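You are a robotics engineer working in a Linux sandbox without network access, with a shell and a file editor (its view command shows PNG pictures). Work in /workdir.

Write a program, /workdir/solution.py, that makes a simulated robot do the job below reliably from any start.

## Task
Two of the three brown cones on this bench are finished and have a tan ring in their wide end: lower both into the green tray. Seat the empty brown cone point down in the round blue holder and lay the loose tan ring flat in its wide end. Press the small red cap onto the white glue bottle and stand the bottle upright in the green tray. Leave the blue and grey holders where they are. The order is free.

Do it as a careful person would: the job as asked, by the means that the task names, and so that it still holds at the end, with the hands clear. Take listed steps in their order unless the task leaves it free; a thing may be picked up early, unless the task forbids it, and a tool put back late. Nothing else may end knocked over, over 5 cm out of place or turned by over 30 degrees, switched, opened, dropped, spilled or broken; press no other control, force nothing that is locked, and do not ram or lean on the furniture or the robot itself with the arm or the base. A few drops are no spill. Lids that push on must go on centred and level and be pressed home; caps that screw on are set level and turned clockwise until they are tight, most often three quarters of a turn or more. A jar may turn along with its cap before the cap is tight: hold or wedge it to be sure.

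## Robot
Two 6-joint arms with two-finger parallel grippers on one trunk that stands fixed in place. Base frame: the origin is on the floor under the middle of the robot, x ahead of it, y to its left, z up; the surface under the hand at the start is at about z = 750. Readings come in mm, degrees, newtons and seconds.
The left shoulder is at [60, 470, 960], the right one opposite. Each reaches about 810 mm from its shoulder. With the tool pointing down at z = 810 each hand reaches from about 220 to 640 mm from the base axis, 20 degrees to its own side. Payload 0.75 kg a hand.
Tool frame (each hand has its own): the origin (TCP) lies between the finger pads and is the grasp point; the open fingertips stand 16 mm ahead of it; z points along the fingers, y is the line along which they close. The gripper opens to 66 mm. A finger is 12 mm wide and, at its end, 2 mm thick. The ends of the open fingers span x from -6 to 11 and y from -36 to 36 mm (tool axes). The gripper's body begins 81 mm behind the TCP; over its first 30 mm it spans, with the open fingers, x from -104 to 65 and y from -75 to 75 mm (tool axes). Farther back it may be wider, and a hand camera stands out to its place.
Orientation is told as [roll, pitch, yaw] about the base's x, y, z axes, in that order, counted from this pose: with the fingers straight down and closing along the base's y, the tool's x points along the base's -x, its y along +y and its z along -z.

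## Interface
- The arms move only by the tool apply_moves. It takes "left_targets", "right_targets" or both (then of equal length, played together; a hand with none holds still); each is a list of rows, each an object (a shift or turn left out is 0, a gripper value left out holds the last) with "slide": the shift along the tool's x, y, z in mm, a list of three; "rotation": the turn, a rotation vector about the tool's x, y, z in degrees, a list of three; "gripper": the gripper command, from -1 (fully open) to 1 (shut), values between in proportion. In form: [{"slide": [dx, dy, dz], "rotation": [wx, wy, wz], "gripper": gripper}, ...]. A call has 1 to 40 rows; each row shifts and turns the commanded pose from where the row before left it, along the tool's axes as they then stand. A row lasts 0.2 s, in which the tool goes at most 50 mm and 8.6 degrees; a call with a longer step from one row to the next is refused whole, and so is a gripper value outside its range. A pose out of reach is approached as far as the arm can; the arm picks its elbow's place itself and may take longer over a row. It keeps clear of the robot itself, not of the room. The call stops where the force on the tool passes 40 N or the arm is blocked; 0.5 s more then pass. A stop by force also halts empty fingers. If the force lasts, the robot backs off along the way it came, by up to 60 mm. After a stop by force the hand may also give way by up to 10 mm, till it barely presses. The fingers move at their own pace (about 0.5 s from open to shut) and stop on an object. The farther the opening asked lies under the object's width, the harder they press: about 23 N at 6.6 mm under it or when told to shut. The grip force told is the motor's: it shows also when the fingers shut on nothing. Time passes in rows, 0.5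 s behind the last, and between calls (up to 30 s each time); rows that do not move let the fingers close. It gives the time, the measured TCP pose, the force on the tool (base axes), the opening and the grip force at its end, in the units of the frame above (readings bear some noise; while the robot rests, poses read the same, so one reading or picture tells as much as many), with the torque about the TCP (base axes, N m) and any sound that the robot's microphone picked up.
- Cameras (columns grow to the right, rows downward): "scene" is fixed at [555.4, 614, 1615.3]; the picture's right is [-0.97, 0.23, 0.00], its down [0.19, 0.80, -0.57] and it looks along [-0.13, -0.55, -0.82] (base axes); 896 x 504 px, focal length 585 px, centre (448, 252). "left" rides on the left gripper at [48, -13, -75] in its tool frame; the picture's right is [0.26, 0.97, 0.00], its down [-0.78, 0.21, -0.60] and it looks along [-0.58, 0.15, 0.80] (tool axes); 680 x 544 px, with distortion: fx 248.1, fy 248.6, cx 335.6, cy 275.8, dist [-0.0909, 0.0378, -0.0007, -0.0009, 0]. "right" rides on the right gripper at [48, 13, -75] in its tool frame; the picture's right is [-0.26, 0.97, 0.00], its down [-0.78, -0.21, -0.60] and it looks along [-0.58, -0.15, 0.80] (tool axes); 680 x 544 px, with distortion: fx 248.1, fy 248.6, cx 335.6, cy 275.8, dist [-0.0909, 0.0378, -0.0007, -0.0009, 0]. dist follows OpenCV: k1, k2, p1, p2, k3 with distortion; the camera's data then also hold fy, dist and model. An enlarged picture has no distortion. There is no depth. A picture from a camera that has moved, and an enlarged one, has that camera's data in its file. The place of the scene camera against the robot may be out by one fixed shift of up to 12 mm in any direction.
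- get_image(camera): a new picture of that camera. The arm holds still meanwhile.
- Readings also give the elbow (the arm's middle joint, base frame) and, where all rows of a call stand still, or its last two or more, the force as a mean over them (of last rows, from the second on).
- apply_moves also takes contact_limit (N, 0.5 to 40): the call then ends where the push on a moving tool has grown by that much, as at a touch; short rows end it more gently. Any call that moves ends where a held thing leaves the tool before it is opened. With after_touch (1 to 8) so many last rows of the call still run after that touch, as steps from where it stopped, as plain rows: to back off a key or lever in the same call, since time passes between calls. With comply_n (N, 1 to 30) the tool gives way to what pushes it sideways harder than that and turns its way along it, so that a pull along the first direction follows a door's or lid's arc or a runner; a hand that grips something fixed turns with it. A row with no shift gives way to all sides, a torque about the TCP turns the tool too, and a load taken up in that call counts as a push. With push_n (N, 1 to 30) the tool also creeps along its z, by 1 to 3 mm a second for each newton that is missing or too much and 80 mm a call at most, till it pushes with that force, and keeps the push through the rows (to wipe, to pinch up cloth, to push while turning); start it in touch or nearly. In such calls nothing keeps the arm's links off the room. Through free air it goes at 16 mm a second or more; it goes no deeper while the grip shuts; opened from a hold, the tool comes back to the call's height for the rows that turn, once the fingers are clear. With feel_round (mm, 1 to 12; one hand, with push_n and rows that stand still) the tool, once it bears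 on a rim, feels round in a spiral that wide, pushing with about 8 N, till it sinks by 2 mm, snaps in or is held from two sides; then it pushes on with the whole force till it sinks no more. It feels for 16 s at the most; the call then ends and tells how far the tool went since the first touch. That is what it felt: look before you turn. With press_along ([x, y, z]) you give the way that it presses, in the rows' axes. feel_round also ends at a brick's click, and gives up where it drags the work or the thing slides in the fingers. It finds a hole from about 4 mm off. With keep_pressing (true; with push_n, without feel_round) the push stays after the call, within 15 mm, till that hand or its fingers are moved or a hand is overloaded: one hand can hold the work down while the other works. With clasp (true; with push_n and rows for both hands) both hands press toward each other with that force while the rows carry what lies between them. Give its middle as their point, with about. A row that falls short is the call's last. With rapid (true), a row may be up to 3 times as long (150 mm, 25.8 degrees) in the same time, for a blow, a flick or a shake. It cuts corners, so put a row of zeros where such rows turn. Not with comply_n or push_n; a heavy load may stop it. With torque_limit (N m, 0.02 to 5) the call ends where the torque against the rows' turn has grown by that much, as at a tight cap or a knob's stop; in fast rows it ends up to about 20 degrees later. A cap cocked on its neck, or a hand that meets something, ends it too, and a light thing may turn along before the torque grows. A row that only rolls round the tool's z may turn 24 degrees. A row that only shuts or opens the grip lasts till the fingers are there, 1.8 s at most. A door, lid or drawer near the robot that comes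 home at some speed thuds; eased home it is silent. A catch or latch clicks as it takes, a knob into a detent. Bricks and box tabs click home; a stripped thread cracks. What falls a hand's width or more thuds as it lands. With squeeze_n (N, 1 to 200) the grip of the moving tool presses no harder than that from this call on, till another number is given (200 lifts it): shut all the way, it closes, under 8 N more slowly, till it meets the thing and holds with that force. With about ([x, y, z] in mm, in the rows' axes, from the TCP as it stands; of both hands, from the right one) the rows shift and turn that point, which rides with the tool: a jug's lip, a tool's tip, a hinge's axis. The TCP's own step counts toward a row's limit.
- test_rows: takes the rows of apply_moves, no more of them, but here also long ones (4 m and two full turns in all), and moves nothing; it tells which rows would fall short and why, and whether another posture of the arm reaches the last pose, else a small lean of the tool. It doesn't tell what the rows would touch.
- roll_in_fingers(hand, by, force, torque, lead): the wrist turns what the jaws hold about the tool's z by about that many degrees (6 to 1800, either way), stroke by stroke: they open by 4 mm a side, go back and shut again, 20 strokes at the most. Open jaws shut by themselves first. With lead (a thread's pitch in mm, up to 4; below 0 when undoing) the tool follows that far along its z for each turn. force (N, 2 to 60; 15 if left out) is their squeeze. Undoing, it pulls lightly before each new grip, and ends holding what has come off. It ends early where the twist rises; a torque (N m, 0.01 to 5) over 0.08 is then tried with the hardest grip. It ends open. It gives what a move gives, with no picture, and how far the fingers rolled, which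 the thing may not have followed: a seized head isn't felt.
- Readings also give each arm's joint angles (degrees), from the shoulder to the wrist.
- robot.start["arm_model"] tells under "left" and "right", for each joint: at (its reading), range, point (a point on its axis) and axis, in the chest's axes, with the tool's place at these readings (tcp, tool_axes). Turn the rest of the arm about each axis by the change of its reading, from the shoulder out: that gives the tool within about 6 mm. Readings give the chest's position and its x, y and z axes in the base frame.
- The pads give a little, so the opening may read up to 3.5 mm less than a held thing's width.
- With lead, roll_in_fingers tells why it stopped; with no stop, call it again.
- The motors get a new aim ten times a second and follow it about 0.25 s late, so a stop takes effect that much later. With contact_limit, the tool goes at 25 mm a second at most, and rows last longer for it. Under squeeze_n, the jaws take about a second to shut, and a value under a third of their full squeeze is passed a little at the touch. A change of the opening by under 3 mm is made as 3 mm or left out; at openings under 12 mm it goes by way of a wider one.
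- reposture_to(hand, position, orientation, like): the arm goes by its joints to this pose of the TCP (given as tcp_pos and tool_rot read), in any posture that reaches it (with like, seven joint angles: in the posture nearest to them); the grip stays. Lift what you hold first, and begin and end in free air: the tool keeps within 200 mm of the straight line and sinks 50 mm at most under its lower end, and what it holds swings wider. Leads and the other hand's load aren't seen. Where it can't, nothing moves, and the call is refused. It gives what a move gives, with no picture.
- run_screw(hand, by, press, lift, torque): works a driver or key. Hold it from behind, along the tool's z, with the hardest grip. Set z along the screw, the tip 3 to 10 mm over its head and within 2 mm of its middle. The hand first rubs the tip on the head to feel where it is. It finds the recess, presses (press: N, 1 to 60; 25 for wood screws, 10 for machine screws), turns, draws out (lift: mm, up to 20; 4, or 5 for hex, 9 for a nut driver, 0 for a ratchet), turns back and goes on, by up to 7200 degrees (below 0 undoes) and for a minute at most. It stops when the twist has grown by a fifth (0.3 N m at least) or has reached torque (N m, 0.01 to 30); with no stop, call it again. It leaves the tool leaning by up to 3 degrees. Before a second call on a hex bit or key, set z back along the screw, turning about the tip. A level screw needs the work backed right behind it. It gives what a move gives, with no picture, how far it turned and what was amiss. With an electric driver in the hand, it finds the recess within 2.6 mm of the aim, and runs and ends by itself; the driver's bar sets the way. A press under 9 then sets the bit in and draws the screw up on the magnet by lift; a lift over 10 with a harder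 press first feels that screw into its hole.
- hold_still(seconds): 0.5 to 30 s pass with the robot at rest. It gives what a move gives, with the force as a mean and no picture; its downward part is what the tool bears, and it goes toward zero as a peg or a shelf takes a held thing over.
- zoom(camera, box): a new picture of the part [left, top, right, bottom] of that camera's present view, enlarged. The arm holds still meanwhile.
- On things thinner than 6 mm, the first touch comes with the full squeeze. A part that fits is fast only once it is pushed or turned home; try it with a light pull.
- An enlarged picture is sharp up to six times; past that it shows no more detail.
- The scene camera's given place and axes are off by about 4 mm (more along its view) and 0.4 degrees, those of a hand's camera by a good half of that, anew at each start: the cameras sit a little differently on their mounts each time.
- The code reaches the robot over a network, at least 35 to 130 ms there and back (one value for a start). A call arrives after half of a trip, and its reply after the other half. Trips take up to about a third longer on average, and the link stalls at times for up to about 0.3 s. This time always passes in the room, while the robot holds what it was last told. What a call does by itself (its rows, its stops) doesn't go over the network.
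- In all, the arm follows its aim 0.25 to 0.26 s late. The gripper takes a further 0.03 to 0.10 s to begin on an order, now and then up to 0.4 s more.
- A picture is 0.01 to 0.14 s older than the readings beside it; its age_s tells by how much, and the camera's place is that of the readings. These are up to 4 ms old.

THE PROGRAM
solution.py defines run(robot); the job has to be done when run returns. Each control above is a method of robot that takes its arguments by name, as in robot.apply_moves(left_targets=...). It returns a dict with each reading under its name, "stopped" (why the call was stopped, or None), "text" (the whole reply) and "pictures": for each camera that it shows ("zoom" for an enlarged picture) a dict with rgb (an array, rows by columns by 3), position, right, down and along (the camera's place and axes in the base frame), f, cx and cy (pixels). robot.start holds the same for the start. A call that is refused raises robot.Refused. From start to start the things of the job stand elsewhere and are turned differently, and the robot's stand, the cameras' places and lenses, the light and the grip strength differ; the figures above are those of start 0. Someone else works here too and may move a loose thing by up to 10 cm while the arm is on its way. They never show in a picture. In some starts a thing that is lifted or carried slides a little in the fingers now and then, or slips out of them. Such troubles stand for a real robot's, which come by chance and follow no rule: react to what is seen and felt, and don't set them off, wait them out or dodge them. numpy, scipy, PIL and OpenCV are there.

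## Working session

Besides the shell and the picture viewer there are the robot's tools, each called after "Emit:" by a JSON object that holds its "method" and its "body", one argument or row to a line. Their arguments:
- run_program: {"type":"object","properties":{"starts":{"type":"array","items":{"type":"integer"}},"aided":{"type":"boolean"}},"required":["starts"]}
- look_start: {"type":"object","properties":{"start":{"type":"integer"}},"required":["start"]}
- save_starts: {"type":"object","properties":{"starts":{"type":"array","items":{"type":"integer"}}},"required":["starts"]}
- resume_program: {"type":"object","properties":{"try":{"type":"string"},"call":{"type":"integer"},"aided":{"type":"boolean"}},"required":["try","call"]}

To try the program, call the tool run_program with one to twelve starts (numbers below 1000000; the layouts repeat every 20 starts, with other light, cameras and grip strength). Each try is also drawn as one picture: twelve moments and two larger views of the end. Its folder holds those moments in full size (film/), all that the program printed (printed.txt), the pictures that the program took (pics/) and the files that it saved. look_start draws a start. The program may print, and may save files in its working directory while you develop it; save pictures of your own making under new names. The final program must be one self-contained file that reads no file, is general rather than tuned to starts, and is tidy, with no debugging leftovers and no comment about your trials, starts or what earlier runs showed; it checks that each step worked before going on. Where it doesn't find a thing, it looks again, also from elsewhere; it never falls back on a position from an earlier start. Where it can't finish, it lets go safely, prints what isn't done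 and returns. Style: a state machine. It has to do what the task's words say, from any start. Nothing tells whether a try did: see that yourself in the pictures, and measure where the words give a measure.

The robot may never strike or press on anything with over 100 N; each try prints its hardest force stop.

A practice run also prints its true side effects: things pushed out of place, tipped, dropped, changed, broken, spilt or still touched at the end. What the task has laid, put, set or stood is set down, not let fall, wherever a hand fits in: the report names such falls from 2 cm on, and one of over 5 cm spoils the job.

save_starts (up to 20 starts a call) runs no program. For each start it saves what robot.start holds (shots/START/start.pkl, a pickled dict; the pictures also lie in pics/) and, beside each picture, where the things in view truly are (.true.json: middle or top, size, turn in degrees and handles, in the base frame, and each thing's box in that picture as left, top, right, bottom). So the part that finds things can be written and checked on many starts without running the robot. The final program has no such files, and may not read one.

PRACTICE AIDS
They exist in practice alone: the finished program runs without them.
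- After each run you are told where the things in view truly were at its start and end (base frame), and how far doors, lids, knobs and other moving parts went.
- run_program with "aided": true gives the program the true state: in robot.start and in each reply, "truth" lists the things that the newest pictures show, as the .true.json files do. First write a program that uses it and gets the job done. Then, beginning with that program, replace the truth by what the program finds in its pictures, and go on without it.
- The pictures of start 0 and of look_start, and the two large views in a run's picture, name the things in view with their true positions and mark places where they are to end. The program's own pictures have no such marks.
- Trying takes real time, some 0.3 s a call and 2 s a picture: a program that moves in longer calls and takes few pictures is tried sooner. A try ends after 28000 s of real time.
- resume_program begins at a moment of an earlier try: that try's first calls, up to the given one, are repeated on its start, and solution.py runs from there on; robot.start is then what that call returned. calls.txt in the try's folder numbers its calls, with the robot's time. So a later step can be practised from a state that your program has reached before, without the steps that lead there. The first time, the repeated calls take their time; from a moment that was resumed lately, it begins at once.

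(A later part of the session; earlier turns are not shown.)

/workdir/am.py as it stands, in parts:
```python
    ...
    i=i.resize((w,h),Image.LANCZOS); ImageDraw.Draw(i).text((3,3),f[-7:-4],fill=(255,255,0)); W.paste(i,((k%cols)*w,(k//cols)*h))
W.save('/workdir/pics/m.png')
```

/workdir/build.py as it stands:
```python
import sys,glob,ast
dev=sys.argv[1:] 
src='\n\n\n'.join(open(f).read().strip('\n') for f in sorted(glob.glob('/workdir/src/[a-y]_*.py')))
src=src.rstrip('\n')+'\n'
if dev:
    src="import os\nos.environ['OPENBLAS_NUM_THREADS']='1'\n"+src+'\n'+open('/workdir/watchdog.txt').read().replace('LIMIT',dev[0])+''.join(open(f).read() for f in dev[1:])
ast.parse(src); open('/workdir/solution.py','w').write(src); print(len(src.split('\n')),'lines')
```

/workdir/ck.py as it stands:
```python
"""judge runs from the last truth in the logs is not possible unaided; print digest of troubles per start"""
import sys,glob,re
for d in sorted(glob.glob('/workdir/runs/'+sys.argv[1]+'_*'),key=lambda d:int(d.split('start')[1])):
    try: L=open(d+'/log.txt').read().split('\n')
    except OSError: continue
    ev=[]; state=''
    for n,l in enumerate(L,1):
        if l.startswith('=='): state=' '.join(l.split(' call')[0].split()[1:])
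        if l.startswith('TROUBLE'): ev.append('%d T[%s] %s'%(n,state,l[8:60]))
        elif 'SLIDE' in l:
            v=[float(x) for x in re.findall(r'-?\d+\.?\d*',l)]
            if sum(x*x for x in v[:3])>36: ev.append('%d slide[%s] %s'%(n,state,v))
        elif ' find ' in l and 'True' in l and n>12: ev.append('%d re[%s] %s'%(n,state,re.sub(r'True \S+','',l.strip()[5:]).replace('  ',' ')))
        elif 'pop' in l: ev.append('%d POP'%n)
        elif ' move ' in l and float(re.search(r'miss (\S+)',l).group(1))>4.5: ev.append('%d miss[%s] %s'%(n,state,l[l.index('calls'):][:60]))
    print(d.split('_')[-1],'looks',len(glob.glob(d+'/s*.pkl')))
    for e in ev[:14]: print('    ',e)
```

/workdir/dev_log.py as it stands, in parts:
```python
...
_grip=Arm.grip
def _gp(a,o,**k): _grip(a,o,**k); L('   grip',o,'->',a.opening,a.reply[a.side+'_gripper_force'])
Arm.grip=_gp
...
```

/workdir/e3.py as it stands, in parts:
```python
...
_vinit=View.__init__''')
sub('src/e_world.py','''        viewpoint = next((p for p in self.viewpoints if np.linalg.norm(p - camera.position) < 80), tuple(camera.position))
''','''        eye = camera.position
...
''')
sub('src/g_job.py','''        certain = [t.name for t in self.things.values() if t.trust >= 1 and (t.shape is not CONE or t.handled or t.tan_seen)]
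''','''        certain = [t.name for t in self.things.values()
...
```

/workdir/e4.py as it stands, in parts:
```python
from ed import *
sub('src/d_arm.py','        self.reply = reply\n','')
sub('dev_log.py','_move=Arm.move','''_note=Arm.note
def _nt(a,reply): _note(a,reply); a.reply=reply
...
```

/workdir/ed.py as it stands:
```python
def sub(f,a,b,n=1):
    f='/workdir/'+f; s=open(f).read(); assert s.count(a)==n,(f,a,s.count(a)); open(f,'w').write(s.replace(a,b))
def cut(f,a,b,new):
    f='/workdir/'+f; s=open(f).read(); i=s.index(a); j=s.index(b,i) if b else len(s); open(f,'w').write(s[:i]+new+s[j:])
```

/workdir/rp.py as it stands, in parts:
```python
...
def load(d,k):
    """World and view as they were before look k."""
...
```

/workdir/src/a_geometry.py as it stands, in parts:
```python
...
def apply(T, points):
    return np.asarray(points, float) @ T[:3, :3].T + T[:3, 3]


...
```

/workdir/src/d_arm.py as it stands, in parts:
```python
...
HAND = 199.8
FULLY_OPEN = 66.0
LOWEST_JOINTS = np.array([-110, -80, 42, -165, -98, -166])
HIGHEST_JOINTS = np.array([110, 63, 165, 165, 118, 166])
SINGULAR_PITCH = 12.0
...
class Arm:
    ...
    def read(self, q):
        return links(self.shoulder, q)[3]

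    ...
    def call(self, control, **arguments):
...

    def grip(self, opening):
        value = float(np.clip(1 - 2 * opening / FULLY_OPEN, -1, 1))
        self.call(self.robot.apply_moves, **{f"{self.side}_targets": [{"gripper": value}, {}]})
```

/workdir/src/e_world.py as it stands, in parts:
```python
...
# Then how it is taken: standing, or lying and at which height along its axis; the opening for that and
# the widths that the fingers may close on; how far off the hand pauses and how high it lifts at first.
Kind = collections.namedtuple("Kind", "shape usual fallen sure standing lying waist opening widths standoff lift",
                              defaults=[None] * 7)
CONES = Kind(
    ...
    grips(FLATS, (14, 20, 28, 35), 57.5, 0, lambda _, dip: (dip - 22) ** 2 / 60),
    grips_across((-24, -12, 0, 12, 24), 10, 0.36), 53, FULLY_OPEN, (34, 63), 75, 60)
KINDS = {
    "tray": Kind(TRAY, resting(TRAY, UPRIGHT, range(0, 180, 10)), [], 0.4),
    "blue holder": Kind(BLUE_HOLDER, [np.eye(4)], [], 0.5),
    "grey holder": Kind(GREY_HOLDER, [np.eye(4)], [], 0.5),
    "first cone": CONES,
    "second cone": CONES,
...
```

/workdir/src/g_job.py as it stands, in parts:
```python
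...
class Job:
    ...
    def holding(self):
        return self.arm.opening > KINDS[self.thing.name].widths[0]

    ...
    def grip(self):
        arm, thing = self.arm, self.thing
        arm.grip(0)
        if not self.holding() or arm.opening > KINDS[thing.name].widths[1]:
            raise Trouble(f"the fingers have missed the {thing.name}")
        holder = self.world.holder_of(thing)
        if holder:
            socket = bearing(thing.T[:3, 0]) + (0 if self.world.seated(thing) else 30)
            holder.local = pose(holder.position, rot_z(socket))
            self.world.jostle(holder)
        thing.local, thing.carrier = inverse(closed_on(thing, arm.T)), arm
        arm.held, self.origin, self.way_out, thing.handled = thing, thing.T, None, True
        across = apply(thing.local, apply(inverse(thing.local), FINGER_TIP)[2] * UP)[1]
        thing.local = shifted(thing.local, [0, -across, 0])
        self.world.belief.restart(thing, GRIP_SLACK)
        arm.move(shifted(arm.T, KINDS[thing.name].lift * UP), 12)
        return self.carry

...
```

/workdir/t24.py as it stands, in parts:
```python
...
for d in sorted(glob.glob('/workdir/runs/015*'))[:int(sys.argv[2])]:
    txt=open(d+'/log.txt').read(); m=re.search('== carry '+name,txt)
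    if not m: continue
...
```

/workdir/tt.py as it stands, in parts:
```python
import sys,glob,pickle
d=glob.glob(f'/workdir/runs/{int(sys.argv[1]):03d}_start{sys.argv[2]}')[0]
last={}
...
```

View /workdir/runs/021_start46/film.png

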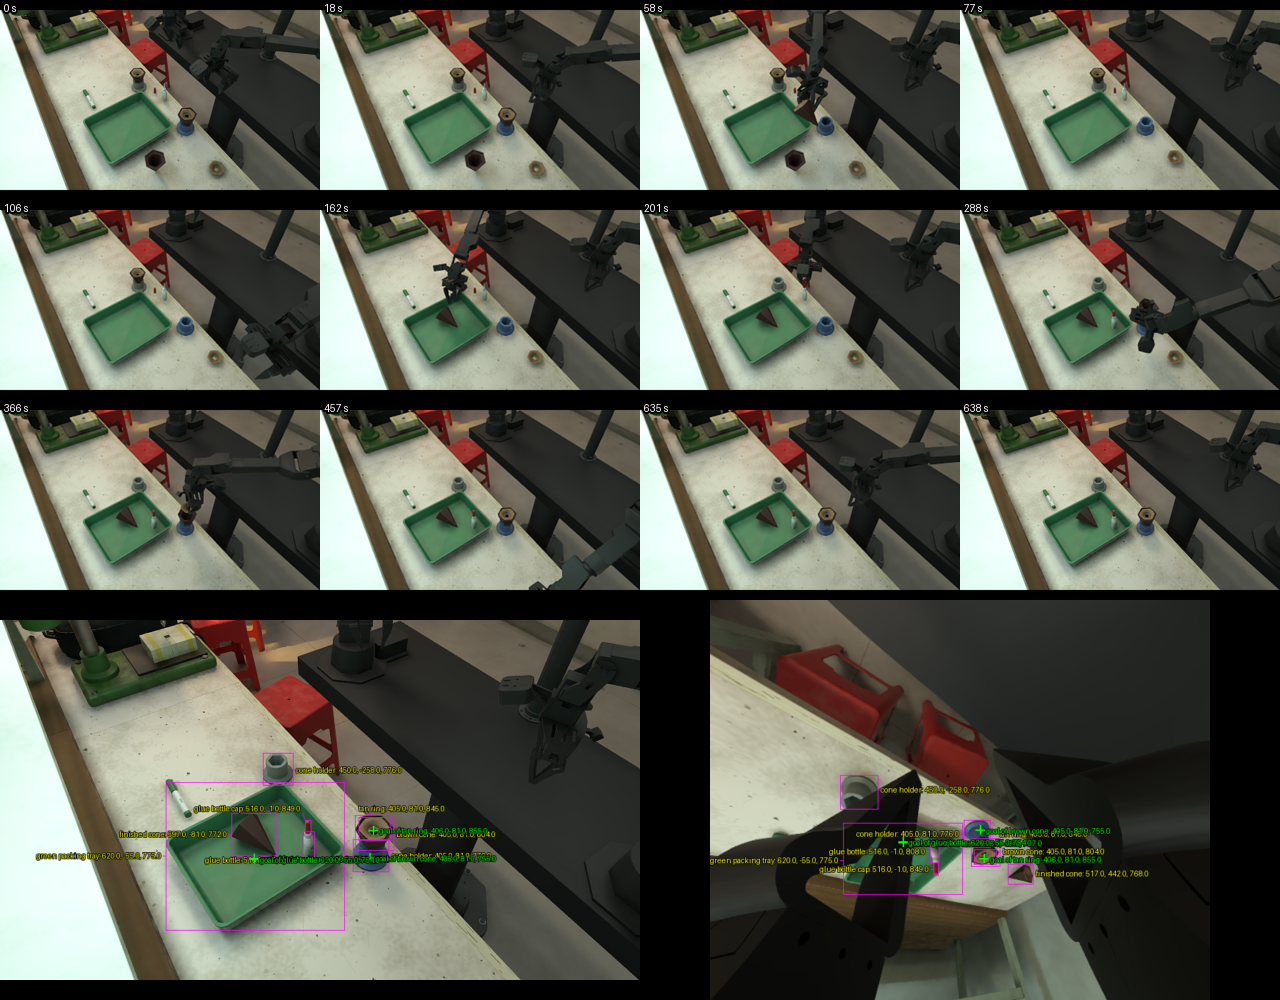

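```bash
cd /workdir && cat > t28.py <<'E'
from rp import *
import re
for d in sorted(glob.glob('/workdir/runs/01[3-9]*')+glob.glob('/workdir/runs/020*')):
    seq=[];cur=None
    txt=open(d+'/log.txt').read()
    fs=sorted(glob.glob(d+'/s*.pkl'))
    sts=[pickle.load(open(f,'rb')) for f in fs]
    for k,st in enumerate(sts):
        for h,a in st['arms'].items():
            if a['held']:
                if not seq or seq[-1][0]!=(h,a['held']) or seq[-1][2]!=k-1: seq.append([(h,a['held']),[],k,k+1])
                if k+1<len(sts) and sts[k+1]['arms'][h]['held']==a['held']: loc=sts[k+1]['things'][a['held']]['local']
                else: loc=st['things'][a['held']]['local']
                seq[-1][1].append((a['opening'],apply(loc,KINDS[a['held']].shape.centre),st['things'][a['held']]['local'])); seq[-1][2]=k
    for (h,n),v,_,k0 in seq:
        o=np.array([x[0] for x in v]); p=np.array([apply(v[0][2],KINDS[n].shape.centre)]+[x[1] for x in v])
        m=re.findall(r'== grip %s.*\n   grip 0 -> (\S+)'%n,txt[:txt.index(' look %d '%k0)])
        o=np.r_[float(m[-1]),o] if m else o
        if np.ptp(o)>1.2 or np.linalg.norm(p-p[0],axis=1).max()>6: print(d[14:],k0,n,h[0],'open',o.round(1),'pos',[tuple(int(c) for c in (x-p[0]).round()[::2]) for x in p[1:]])
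E
python t28.py | cut -c1-200
```

```text
013_start0 43 second cone l open [50.6 50.6 46.8 46.8] pos [(0, 0), (-2, 0), (-2, 0)]
013_start6 7 first cone r open [54.9 48.  47.9 47.9] pos [(-3, -1), (-4, -1), (-4, -1)]
013_start6 35 empty cone l open [51.1 51.  47.9 47.7] pos [(0, 0), (-4, 1), (-4, 1)]
014_start12 16 second cone r open [54.7 53.8 53.6 53.4] pos [(-2, -1), (-2, -1), (-2, -1)]
014_start12 46 empty cone l open [51.  51.  48.5 48.5] pos [(0, 0), (-3, 1), (-3, 1)]
014_start18 9 first cone r open [45.5 45.5 45.  45. ] pos [(-9, 0), (-9, 0), (-9, 0)]
014_start18 17 second cone r open [50.7 50.7 47.8 47.6] pos [(0, 0), (-3, 0), (-3, 0)]
014_start19 13 first cone r open [53.3 53.  45.5 45.5 45.5 45.5] pos [(0, -1), (-6, -10), (-4, -1), (-4, -1), (-4, -1)]
014_start19 32 second cone r open [52.8 52.8 47.6 47.3 47.3 47.3 47.1] pos [(-1, 0), (-5, 1), (-5, 1), (-5, 1), (-5, 1), (-5, 1)]
014_start19 50 bottle r open [14.8 13.5 13.5 13.5] pos [(11, 19), (11, 19), (11, 19)]
014_start5 10 first cone r open [53.1 50.1 49.9 49.9] pos [(-3, -1), (-3, -1), (-3, -1)]
015_start20 42 second cone l open [51.8 51.8 49.3 49.3] pos [(0, 0), (-2, 0), (-2, 0)]
015_start24 15 second cone r open [53.5 52.  51.8 51.8] pos [(-1, 0), (-2, 0), (-2, 0)]
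015_start29 31 first cone r open [54.  54.  51.3 51.3] pos [(0, 0), (-1, -1), (-1, -1)]
015_start39 9 first cone r open [53.9 53.8 53.8 45.4] pos [(-1, 0), (-1, -1), (-1, -1)]
015_start39 38 empty cone l open [50.9 50.9 48.6 48.6] pos [(0, 0), (0, 10), (0, 10)]Traceback (most recent call last):
  File "/workdir/t28.py", line 5, in <module>
    txt=open(d+'/log.txt').read()
        ~~~~^^^^^^^^^^^^^^
FileNotFoundError: [Errno 2] No such file or directory: '/workdir/runs/016_start21/log.txt'
```

```bash
cd /workdir && cat > pm.py <<'E'
import sys,glob,cv2,numpy as np
d=glob.glob(f'/workdir/runs/{int(sys.argv[1]):03d}_start{sys.argv[2]}')[0]; cols=int(sys.argv[3]); W=int(sys.argv[4])
fs=sorted(glob.glob(d+'/pics/*.png'))
if len(sys.argv)==5: print(' '.join('%d:%s'%(i,f.split('/')[-1][:-4]) for i,f in enumerate(fs))); sys.exit()
ims=[]
for i in sys.argv[5:]:
    f=fs[int(i)]; im=cv2.imread(f); s=W/im.shape[1]; im=cv2.resize(im,None,fx=s,fy=s,interpolation=cv2.INTER_AREA); H=int(W*0.8)
    c=np.zeros((H,W,3),np.uint8); c[:im.shape[0],:im.shape[1]]=im[:H,:W]; cv2.putText(c,f.split('/')[-1][:-4],(2,14),0,0.5,(0,255,255),1); ims.append(c)
while len(ims)%cols: ims.append(ims[0]*0)
cv2.imwrite('/workdir/pics/m.png',np.vstack([np.hstack(ims[i:i+cols]) for i in range(0,len(ims),cols)]))
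E
python pm.py 21 46 4 320; python - <<'E'
import glob
print([f.split('/')[-1] for f in sorted(glob.glob('/workdir/runs/021_start46/film/*'))])
E
```

```text
0:000_left 1:000_right 2:000_scene 3:007_scene 4:010_left 5:014_right 6:020_right 7:024_right 8:030_right 9:034_right 10:046_scene 11:047_zoom 12:051_left 13:052_zoom 14:055_left 15:056_zoom 16:059_left 17:060_zoom 18:063_left 19:071_right 20:073_right 21:077_right 22:080_right 23:085_right 24:089_right 25:093_right 26:097_right 27:102_right 28:104_right 29:108_right 30:110_right 31:115_right 32:116_zoom 33:129_right 34:133_right 35:135_right 36:137_right 37:141_right 38:143_right 39:146_right 40:151_right 41:156_left 42:161_left 43:163_left 44:166_left 45:170_left 46:177_left 47:186_left 48:190_left 49:195_left 50:197_left 51:201_left 52:204_left 53:212_left 54:217_left 55:223_left 56:228_left 57:231_left 58:233_left 59:236_left 60:245_left 61:248_left 62:250_left 63:256_left 64:259_left 65:268_left 66:271_left 67:273_left 68:278_left 69:281_left 70:288_left 71:291_left 72:293_left 73:296_left 74:300_left 75:306_left 76:309_left 77:311_left 78:313_left 79:317_left 80:323_left 81:326_left 82:329_left 83:332_left 84:335_left 85:341_left 86:344_right 87:348_left 88:350_scene
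['00_0s.png', '01_18s.png', '02_58s.png', '03_77s.png', '04_106s.png', '05_162s.png', '06_201s.png', '07_288s.png', '08_366s.png', '09_457s.png', '10_635s.png', '11_638s.png']
```

```bash
cd /workdir && python pm.py 21 46 4 380 9 10 11 12 13 14 15 16 17 18 61 63
```

```text
(no output)
```

View /workdir/pics/m.png

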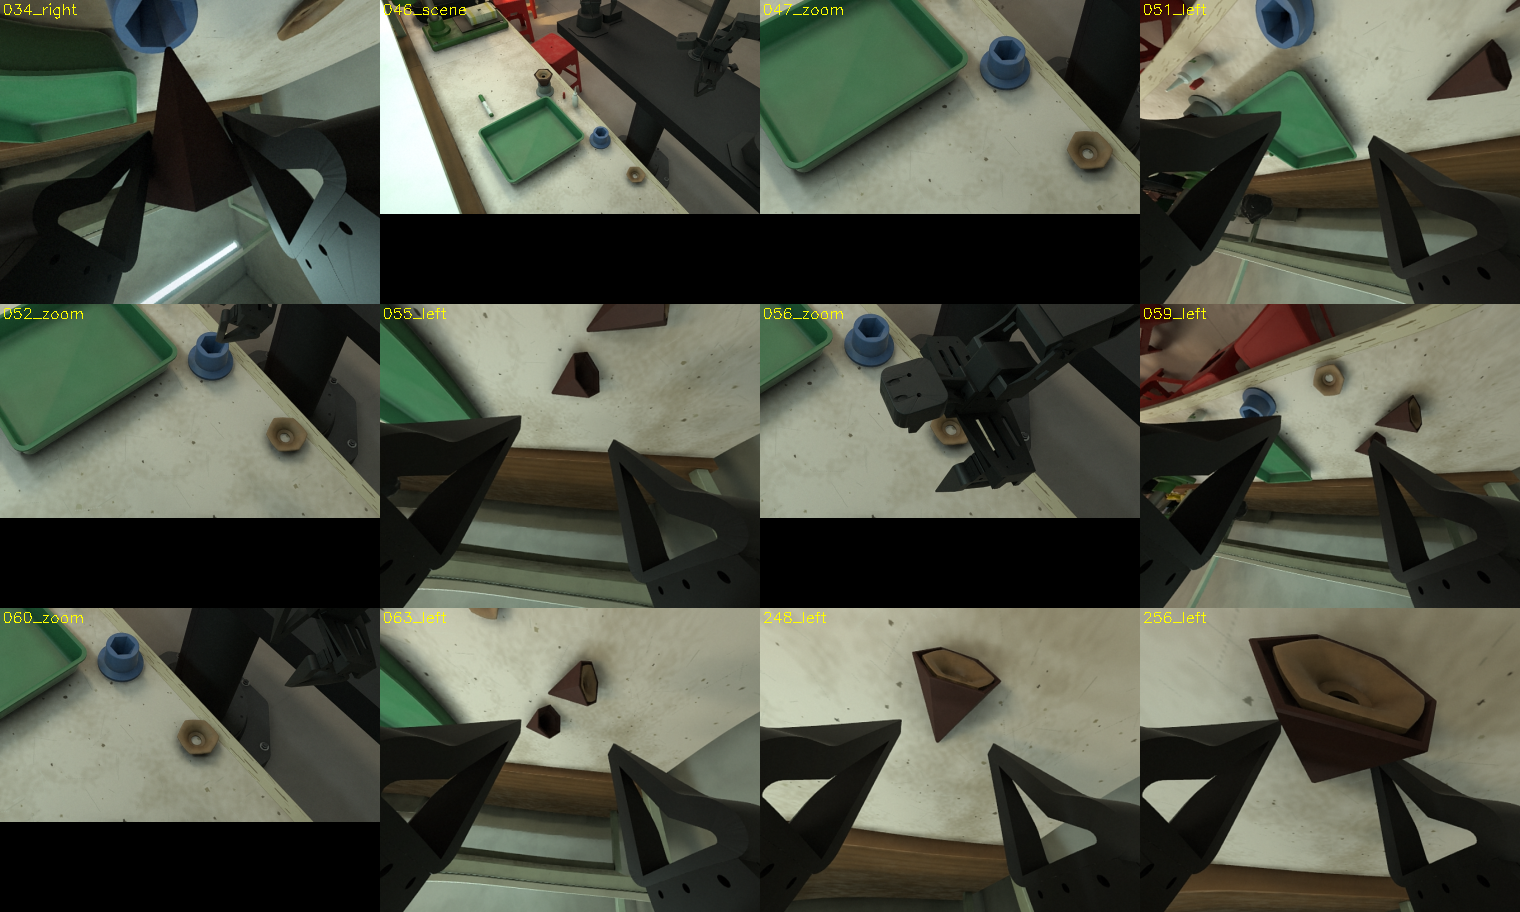

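```bash
cd /workdir && cat > e5.py <<'E'
from ed import *
sub('src/d_arm.py','''    def grip(self, opening):
        value = float(np.clip(1 - 2 * opening / FULLY_OPEN, -1, 1))
        self.call(self.robot.apply_moves, **{f"{self.side}_targets": [{"gripper": value}, {}]})''',
'''    def grip(self, opening, squeeze=FULL_SQUEEZE):
        value = float(np.clip(1 - 2 * opening / FULLY_OPEN, -1, 1))
        self.call(self.robot.apply_moves, squeeze_n=squeeze, **{f"{self.side}_targets": [{"gripper": value}, {}]})''')
sub('src/d_arm.py','FULLY_OPEN = 66.0\n','FULLY_OPEN = 66.0\nFULL_SQUEEZE = 200.0\n')
sub('src/e_world.py','''# the widths that the fingers may close on; how far off the hand pauses and how high it lifts at first.
Kind = collections.namedtuple("Kind", "shape usual fallen sure standing lying waist opening widths standoff lift",
                              defaults=[None] * 7)''','''# the widths that the fingers may close on; how far off the hand pauses and how high it lifts at first;
# and how hard it is held, which for a cone is lightly, as its taper turns the squeeze into a shove.
Kind = collections.namedtuple(
    "Kind", "shape usual fallen sure standing lying waist opening widths standoff lift squeeze",
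    defaults=[None] * 7 + [FULL_SQUEEZE])''')
sub('src/e_world.py','(34, 63), 75, 60)','(34, 63), 75, 60, 8.0)')
sub('src/g_job.py','''        arm.grip(0)
        if not self.holding() or''','''        arm.grip(0, KINDS[thing.name].squeeze)
        if not self.holding() or''')
sub('src/g_job.py','''            arm.grip(0)
        if arm.held and not''','''            arm.grip(0, KINDS[self.thing.name].squeeze)
        if arm.held and not''')
sub('dev_log.py','def _gp(a,o,**k): _grip(a,o,**k)','def _gp(a,o,*k): _grip(a,o,*k)')
sub('t28.py',"for d in sorted(glob.glob('/workdir/runs/01[3-9]*')+glob.glob('/workdir/runs/020*')):","for d in sorted(glob.glob('/workdir/runs/'+sys.argv[1]+'*')):")
E
python e5.py; python build.py 2400 dev_log.py; python t28.py 01[789] | cut -c1-170;  python t28.py 020 | cut -c1-170
```

```text
2028 lines
017_start1045 9 first cone r open [44.9 44.9 44.4 44.4] pos [(-8, 1), (-8, 1), (-8, 1)]
017_start1129 15 bottle r open [14.4 12.2] pos [(0, 0)]
017_start1171 7 first cone l open [49.7 47.1 46.9 46.9] pos [(-2, 0), (-2, 0), (-2, 0)]
018_start1092 15 first cone l open [51.9 51.9 48.8 48.8] pos [(0, 0), (-2, 0), (-2, 0)]
018_start1108 7 first cone r open [53.2 52.8 42.2 42.2 42.2 42. ] pos [(-1, 0), (-6, 1), (-6, 1), (-6, 1), (-6, 1)]
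018_start1150 22 bottle r open [14.8 12.8 12.8 12.8] pos [(9, 16), (9, 16), (9, 16)]
018_start1195 7 first cone r open [53.7 53.4 47.7 47.7] pos [(-1, 0), (-3, 0), (-3, 0)]
018_start1195 14 empty cone l open [51.9 51.9 44.4 44.1] pos [(0, 0), (-6, -1), (-6, -1)]
019_start1087 8 first cone r open [54.1 64.6 64.6 64.6] pos [(13, 16), (13, 15), (13, 15)]
019_start1258 17 second cone r open [54.3 54.3 52.4 52.4] pos [(-1, 0), (-2, 0), (-2, 0)]
019_start1264 11 first cone r open [53.  53.  46.2 46.2] pos [(0, 0), (-6, 0), (-6, 0)]
019_start1264 18 empty cone l open [51.  51.  49.  48.6 48.6] pos [(-1, 0), (-3, -6), (-3, 0), (-3, 0)]
019_start1283 9 first cone r open [50.4 46.5 46.5 46.5] pos [(-6, 0), (-6, 0), (-6, 0)]
019_start1296 35 bottle r open [14.2 14.2 14.2 14.2] pos [(-6, 10), (-5, 10), (-5, 10)]
019_start1302 9 first cone r open [55.1 54.1 48.9 48.9] pos [(-2, -1), (-5, 0), (-5, 0)]
019_start1302 16 empty cone l open [50.7 50.7 64.5 64.5 64.5] pos [(0, 0), (24, 0), (24, 0), (24, 0)]
020_start30 14 second cone r open [46.6 46.2 46.2 46.2] pos [(-7, 1), (-7, 1), (-7, 1)]
020_start31 7 first cone l open [49.8 49.8 47.7 46.5] pos [(0, 0), (-2, 1), (-2, 1)]
020_start31 36 empty cone l open [54.6 54.6 48.9 48.9] pos [(0, 0), (-2, -1), (-2, -1)]
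020_start32 16 second cone r open [53.2 52.4 52.  52. ] pos [(-1, 0), (-1, 0), (-1, 0)]
020_start33 39 empty cone l open [51.3 51.3 49.  49.  49.  49. ] pos [(0, -1), (-1, 12), (-1, 12), (-1, 12), (-1, 12)]
020_start33 56 second cone r open [46.  46.  41.  40.9] pos [(2, -2), (9, -6), (9, -6)]
020_start35 7 first cone r open [54.6 54.5 48.4 47.1] pos [(0, 0), (-3, 0), (-3, 0)]
020_start35 20 second cone r open [50.5 50.5 48.8 48.8] pos [(0, 0), (-2, 0), (-2, 0)]
020_start35 44 empty cone l open [52.8 52.8 44.8 44.8] pos [(0, 0), (-6, -1), (-6, -1)]
020_start36 8 first cone r open [54.1 52.9 52.7 52.7] pos [(-2, 0), (-2, 0), (-2, 0)]
020_start41 7 first cone l open [52.9 52.9 52.8 48. ] pos [(0, 0), (0, 0), (0, 0)]
020_start42 34 bottle r open [14.5 14.5 14.3 14.3] pos [(-2, 6), (-2, 6), (-2, 6)]
```

Emit:
{"method": "run_program", "body": {
  "starts": [46,55,33,1108,19,12],
  "aided": true
}}

```text
start 46: the program ran to its end; ended at 322 s after 177 calls; force stops 0; side effects: none; picture: runs/022_start46/film.png
truly, at the start (base frame, mm): finished cone middle [405.0, 82.0, 804.0], turned -90.0 degrees; green packing tray middle [620.0, -53.0, 775.0], turned 93.0 degrees; finished cone middle [450.0, -258.0, 804.0], turned -90.0 degrees; brown cone middle [623.0, 177.0, 799.0], turned -112.0 degrees; blue cone holder top [405.0, 82.0, 755.0], turned -90.0 degrees; tan ring middle [422.0, 302.0, 758.0], turned 133.0 degrees; glue bottle middle [384.0, -118.0, 804.0], turned -94.0 degrees; green packing tray top [620.0, -53.0, 754.0], turned 93.0 degrees; cone holder middle [405.0, 82.0, 776.0], turned -90.0 degrees; glue bottle cap middle [400.0, -180.0, 767.0], turned -90.0 degrees; cone holder middle [450.0, -258.0, 776.0], turned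 -90.0 degrees
truly, at the end (base frame, mm): finished cone middle [616.0, -11.0, 772.0], turned -155.0 degrees; green packing tray middle [620.0, -53.0, 775.0], turned 93.0 degrees; finished cone middle [560.0, -97.0, 772.0], turned 66.0 degrees; brown cone middle [406.0, 81.0, 804.0], turned -150.0 degrees; blue cone holder top [406.0, 81.0, 755.0], turned -90.0 degrees; tan ring middle [406.0, 81.0, 845.0], turned 150.0 degrees; glue bottle middle [517.0, 1.0, 808.0], turned -66.0 degrees; green packing tray top [620.0, -53.0, 754.0], turned 93.0 degrees; cone holder middle [406.0, 81.0, 776.0], turned -90.0 degrees; cone holder middle [449.0, -258.0, 776.0], turned -90.0 degrees; glue bottle cap middle [517.0, 1.0, 849.0], turned -163.0 degrees
The job is done.

start 55: the program ran to its end; ended at 378 s after 207 calls; force stops 0; side effects: none; picture: runs/022_start55/film.png
truly, at the start (base frame, mm): finished cone middle [405.0, 49.0, 804.0], turned -90.0 degrees; green packing tray middle [620.0, -101.0, 775.0], turned -90.0 degrees; finished cone middle [450.0, -291.0, 804.0], turned -90.0 degrees; brown cone middle [561.0, 96.0, 799.0], turned -24.0 degrees; blue cone holder top [405.0, 49.0, 755.0], turned -90.0 degrees; tan ring middle [523.0, 227.0, 758.0], turned -167.0 degrees; glue bottle middle [393.0, -68.0, 804.0], turned 17.0 degrees; green packing tray top [620.0, -101.0, 754.0], turned -90.0 degrees; cone holder middle [405.0, 49.0, 776.0], turned -90.0 degrees; glue bottle cap middle [400.0, -130.0, 767.0], turned -90.0 degrees; cone holder middle [450.0, -291.0, 776.0], turned -90.0 degrees
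truly, at the end (base frame, mm): finished cone middle [589.0, -46.0, 772.0], turned -129.0 degrees; green packing tray middle [620.0, -101.0, 775.0], turned -90.0 degrees; finished cone middle [547.0, -168.0, 772.0], turned -83.0 degrees; brown cone middle [404.0, 48.0, 804.0], turned -30.0 degrees; blue cone holder top [404.0, 48.0, 755.0], turned -90.0 degrees; tan ring middle [405.0, 49.0, 846.0], turned -150.0 degrees; glue bottle middle [518.0, -82.0, 808.0], turned -72.0 degrees; cone holder middle [449.0, -291.0, 776.0], turned -90.0 degrees; cone holder middle [404.0, 48.0, 776.0], turned -90.0 degrees; glue bottle cap middle [518.0, -82.0, 849.0], turned 165.0 degrees
lower: the second cone has slid in the fingers
approach: the ring has moved
The job is done.

start 33: the program ran to its end; ended at 628 s after 335 calls; force stops 0; side effects: marker was pushed out of place; picture: runs/022_start33/film.png
truly, at the start (base frame, mm): finished cone middle [405.0, -9.0, 804.0], turned -90.0 degrees; green packing tray middle [667.0, -147.0, 775.0], turned -86.0 degrees; finished cone middle [450.0, -349.0, 804.0], turned -90.0 degrees; brown cone middle [525.0, 48.0, 799.0], turned 14.0 degrees; blue cone holder top [405.0, -9.0, 755.0], turned -90.0 degrees; tan ring middle [390.0, 196.0, 758.0], turned 135.0 degrees; glue bottle middle [425.0, -248.0, 804.0], turned 137.0 degrees; green packing tray top [667.0, -147.0, 754.0], turned -86.0 degrees; cone holder middle [405.0, -9.0, 776.0], turned -90.0 degrees; glue bottle cap middle [400.0, -80.0, 767.0], turned -90.0 degrees; cone holder middle [450.0, -349.0, 776.0], turned -90.0 degrees
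truly, at the end (base frame, mm): finished cone middle [661.0, -106.0, 772.0], turned 176.0 degrees; green packing tray middle [667.0, -147.0, 775.0], turned -86.0 degrees; finished cone middle [692.0, -441.0, 768.0], turned 110.0 degrees; brown cone middle [405.0, -9.0, 804.0], turned -30.0 degrees; blue cone holder top [405.0, -9.0, 755.0], turned -90.0 degrees; tan ring middle [405.0, -10.0, 845.0], turned -30.0 degrees; glue bottle middle [588.0, -192.0, 808.0], turned 21.0 degrees; green packing tray top [667.0, -147.0, 754.0], turned -86.0 degrees; cone holder middle [451.0, -350.0, 776.0], turned -89.0 degrees; cone holder middle [405.0, -9.0, 776.0], turned -90.0 degrees
truly, parts that move: drill chuck turns from 0 (shut) to 360 (open) degrees: 0 at the start, 0 to 0 on the way, 0 at the end
carry: stopped: stopped in row 5 (right hand): the held thing left the tool; the commanded pose is now the measured one
grip: stopped: stopped in row 7 (right hand): the held thing left the tool; the commanded pose is now the measured one
Not done: a finished cone is not in the tray

start 1108: the program ran to its end; ended at 340 s after 193 calls; force stops 0; side effects: finished cone was dropped, not set down; picture: runs/022_start1108/film.png
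truly, at the start (base frame, mm): finished cone middle [405.0, 85.0, 804.0], turned -90.0 degrees; green packing tray middle [620.0, -65.0, 775.0], turned -90.0 degrees; finished cone middle [450.0, -255.0, 804.0], turned -90.0 degrees; brown cone middle [620.0, 152.0, 799.0], turned 131.0 degrees; blue cone holder top [405.0, 85.0, 755.0], turned -90.0 degrees; tan ring middle [496.0, 321.0, 758.0], turned 116.0 degrees; glue bottle middle [392.0, -78.0, 804.0], turned -3.0 degrees; green packing tray top [620.0, -65.0, 754.0], turned -90.0 degrees; glue bottle cap middle [400.0, 20.0, 767.0], turned -90.0 degrees; cone holder middle [450.0, -255.0, 776.0], turned -90.0 degrees; cone holder middle [405.0, 85.0, 776.0], turned -90.0 degrees
truly, at the end (base frame, mm): finished cone middle [616.0, -31.0, 772.0], turned -139.0 degrees; green packing tray middle [620.0, -65.0, 775.0], turned -90.0 degrees; finished cone middle [623.0, -163.0, 773.0], turned 49.0 degrees; brown cone middle [405.0, 85.0, 804.0], turned 90.0 degrees; blue cone holder top [405.0, 85.0, 755.0], turned -90.0 degrees; tan ring middle [405.0, 84.0, 845.0], turned 90.0 degrees; glue bottle middle [519.0, -84.0, 808.0], turned -65.0 degrees; green packing tray top [620.0, -65.0, 754.0], turned -90.0 degrees; cone holder middle [450.0, -255.0, 776.0], turned -90.0 degrees; cone holder middle [405.0, 85.0, 776.0], turned -90.0 degrees; glue bottle cap middle [519.0, -84.0, 849.0], turned -152.0 degrees
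truly, parts that move: drill quill slides from 0 (shut) to 46 (open) mm: -0 at the start, -0 to -0 on the way, -0 at the end; drill chuck turns from 0 (shut) to 360 (open) degrees: 0 at the start, 0 to 0 on the way, 0 at the end
carry: the first cone has moved
carry: stopped: stopped in row 22 (right hand): the held thing left the tool; the commanded pose is now the measured one
The job is done.

start 19: the program ran to its end; ended at 324 s after 185 calls; force stops 0; side effects: none; picture: runs/022_start19/film.png
truly, at the start (base frame, mm): finished cone middle [405.0, 65.0, 804.0], turned -90.0 degrees; green packing tray middle [620.0, -85.0, 775.0], turned -90.0 degrees; finished cone middle [450.0, -275.0, 804.0], turned -90.0 degrees; brown cone middle [674.0, 119.0, 799.0], turned -123.0 degrees; blue cone holder top [405.0, 65.0, 755.0], turned -90.0 degrees; tan ring middle [509.0, 225.0, 758.0], turned -170.0 degrees; glue bottle middle [380.0, -59.0, 804.0], turned -46.0 degrees; green packing tray top [620.0, -85.0, 754.0], turned -90.0 degrees; glue bottle cap middle [400.0, -130.0, 767.0], turned -90.0 degrees; cone holder middle [405.0, 65.0, 776.0], turned -90.0 degrees; cone holder middle [450.0, -275.0, 776.0], turned -90.0 degrees; marker pen middle [700.0, -335.0, 759.0], turned -90.0 degrees
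truly, at the end (base frame, mm): finished cone middle [607.0, -47.0, 772.0], turned -143.0 degrees; green packing tray middle [620.0, -85.0, 775.0], turned -90.0 degrees; finished cone middle [555.0, -134.0, 772.0], turned 51.0 degrees; brown cone middle [405.0, 63.0, 804.0], turned -149.0 degrees; blue cone holder top [405.0, 63.0, 755.0], turned -89.0 degrees; tan ring middle [405.0, 63.0, 845.0], turned -149.0 degrees; glue bottle middle [517.0, -46.0, 808.0], turned -73.0 degrees; green packing tray top [620.0, -85.0, 754.0], turned -90.0 degrees; cone holder middle [450.0, -276.0, 776.0], turned -90.0 degrees; cone holder middle [405.0, 63.0, 776.0], turned -89.0 degrees; glue bottle cap middle [517.0, -46.0, 849.0], turned -118.0 degrees
The job is done.

start 12: the program ran to its end; ended at 371 s after 192 calls; force stops 0; side effects: none; picture: runs/022_start12/film.png
truly, at the start (base frame, mm): finished cone middle [355.0, 168.0, 804.0], turned -90.0 degrees; green packing tray middle [570.0, 18.0, 775.0], turned -90.0 degrees; finished cone middle [400.0, -172.0, 804.0], turned -90.0 degrees; brown cone middle [635.0, 237.0, 799.0], turned 94.0 degrees; blue cone holder top [355.0, 168.0, 755.0], turned -90.0 degrees; tan ring middle [349.0, 270.0, 758.0], turned 103.0 degrees; glue bottle middle [341.0, -2.0, 804.0], turned -112.0 degrees; green packing tray top [570.0, 18.0, 754.0], turned -90.0 degrees; cone holder middle [400.0, -172.0, 776.0], turned -90.0 degrees; glue bottle cap middle [350.0, 70.0, 767.0], turned -90.0 degrees; cone holder middle [355.0, 168.0, 776.0], turned -90.0 degrees
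truly, at the end (base frame, mm): finished cone middle [549.0, 41.0, 772.0], turned 29.0 degrees; green packing tray middle [570.0, 18.0, 775.0], turned -90.0 degrees; finished cone middle [510.0, -22.0, 772.0], turned -57.0 degrees; brown cone middle [353.0, 168.0, 804.0], turned -29.0 degrees; blue cone holder top [353.0, 168.0, 755.0], turned -89.0 degrees; tan ring middle [353.0, 168.0, 845.0], turned -29.0 degrees; glue bottle middle [590.0, -61.0, 808.0], turned 173.0 degrees; green packing tray top [570.0, 18.0, 754.0], turned -90.0 degrees; cone holder middle [353.0, 168.0, 776.0], turned -89.0 degrees; cone holder middle [400.0, -172.0, 776.0], turned -91.0 degrees
truly, parts that move: drill chuck turns from 0 (shut) to 360 (open) degrees: 0 at the start, 0 to 0 on the way, 0 at the end
lower: the grey holder has moved
The job is done.
```

```bash
cd /workdir && python ck.py 022 && python t28.py 022 | head -80
```

```text
start12 looks 54
     20 re[survey None] cap 0.90 [348.  71.8 766.8] e[-2 2 0] t0/0
     198 re[lower empty cone] grey holder 0.54 [ 395.9 -187.  775.1] e[ -4 -15 -1] t0/0
     201 T[lower empty cone] the grey holder has moved
     243 slide[lower ring] [-3.1, 0.1, 8.7, -2.0, -2.3, 0.6]
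start19 looks 52
     13 re[survey None] tray 0.76 [605.4 -85.6 776. ] e[-15 -1  1] t0/0
     27 re[survey None] cap 0.90 [ 392.6 -132.  766.8] e[-7 -2 0] t0/0
     170 miss[lower bottle] calls 118..118 miss 4.8 [ 1.3  0.4  4.5  0.3 -0.3 -0.2] F [9
start33 looks 86
     81 T[carry second cone] stopped: stopped in row 5 (right hand): the held thi
     88 re[survey second cone] second cone 0.68 [ 690.9 -429.1 767.7] e[ 0 1 -2] t70/69
     270 slide[carry second cone] [-5.1, -0.0, -3.5, -2.8, 7.2, -4.3]
     297 miss[grip second cone] calls 245..245 miss 5.3 [-0.5  0.5 -5.   0.1  0.6  0.2] F [1
     380 T[grip second cone] stopped: stopped in row 7 (right hand): the held thi
start46 looks 50
start55 looks 54
     82 slide[lower second cone] [2.2, 0.1, -6.8, 1.2, 15.3, -0.6]
     85 T[lower second cone] the second cone has slid in the fingers
     167 miss[grip bottle] calls 118..118 miss 4.7 [-1.1 -2.2 -3.9 -0.5  0.1  0.3] F [-
     169 slide[carry bottle] [5.5, 0.0, 14.3, 0.2, -0.4, 0.2]
     226 re[approach ring] ring 0.84 [486.9 179. 757.6] e[2 5 0] t0/0
     229 T[approach ring] the ring has moved
start1108 looks 52
     75 re[carry second cone] first cone 0.76 [632.2 -17.5 771.3] e[19 14 -1] t71/71
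     78 T[carry second cone] the first cone has moved
     85 T[carry second cone] stopped: stopped in row 22 (right hand): the held th
     96 re[survey second cone] second cone 0.80 [611.7 -34. 771.4] e[-4 -3 -1] t71/71
     97 re[survey second cone] first cone 0.66 [ 621.8 -164.6 771.4] e[-1 -2 -2] t71/70
022_start12 38 empty cone l open [50.2 48.3 47.8 47.8 47.8 47.8] pos [(0, 0), (-1, 0), (-1, 0), (-1, 0), (-1, 0)]
022_start12 48 ring l open [56.6 56.6 56.6 56.6] pos [(0, -1), (-3, 8), (-3, 8)]
022_start55 7 first cone r open [54.6 53.2 53.2 53.2] pos [(0, -1), (0, -1), (0, -1)]
022_start55 14 second cone r open [53.2 52.8 49.3 49.3 49.3 49.3 47.6] pos [(3, -2), (4, -1), (6, -8), (6, -8), (6, -9), (6, -9)]
022_start55 32 bottle r open [14.7 12.9 12.9 12.9] pos [(5, 15), (5, 14), (5, 14)]
```

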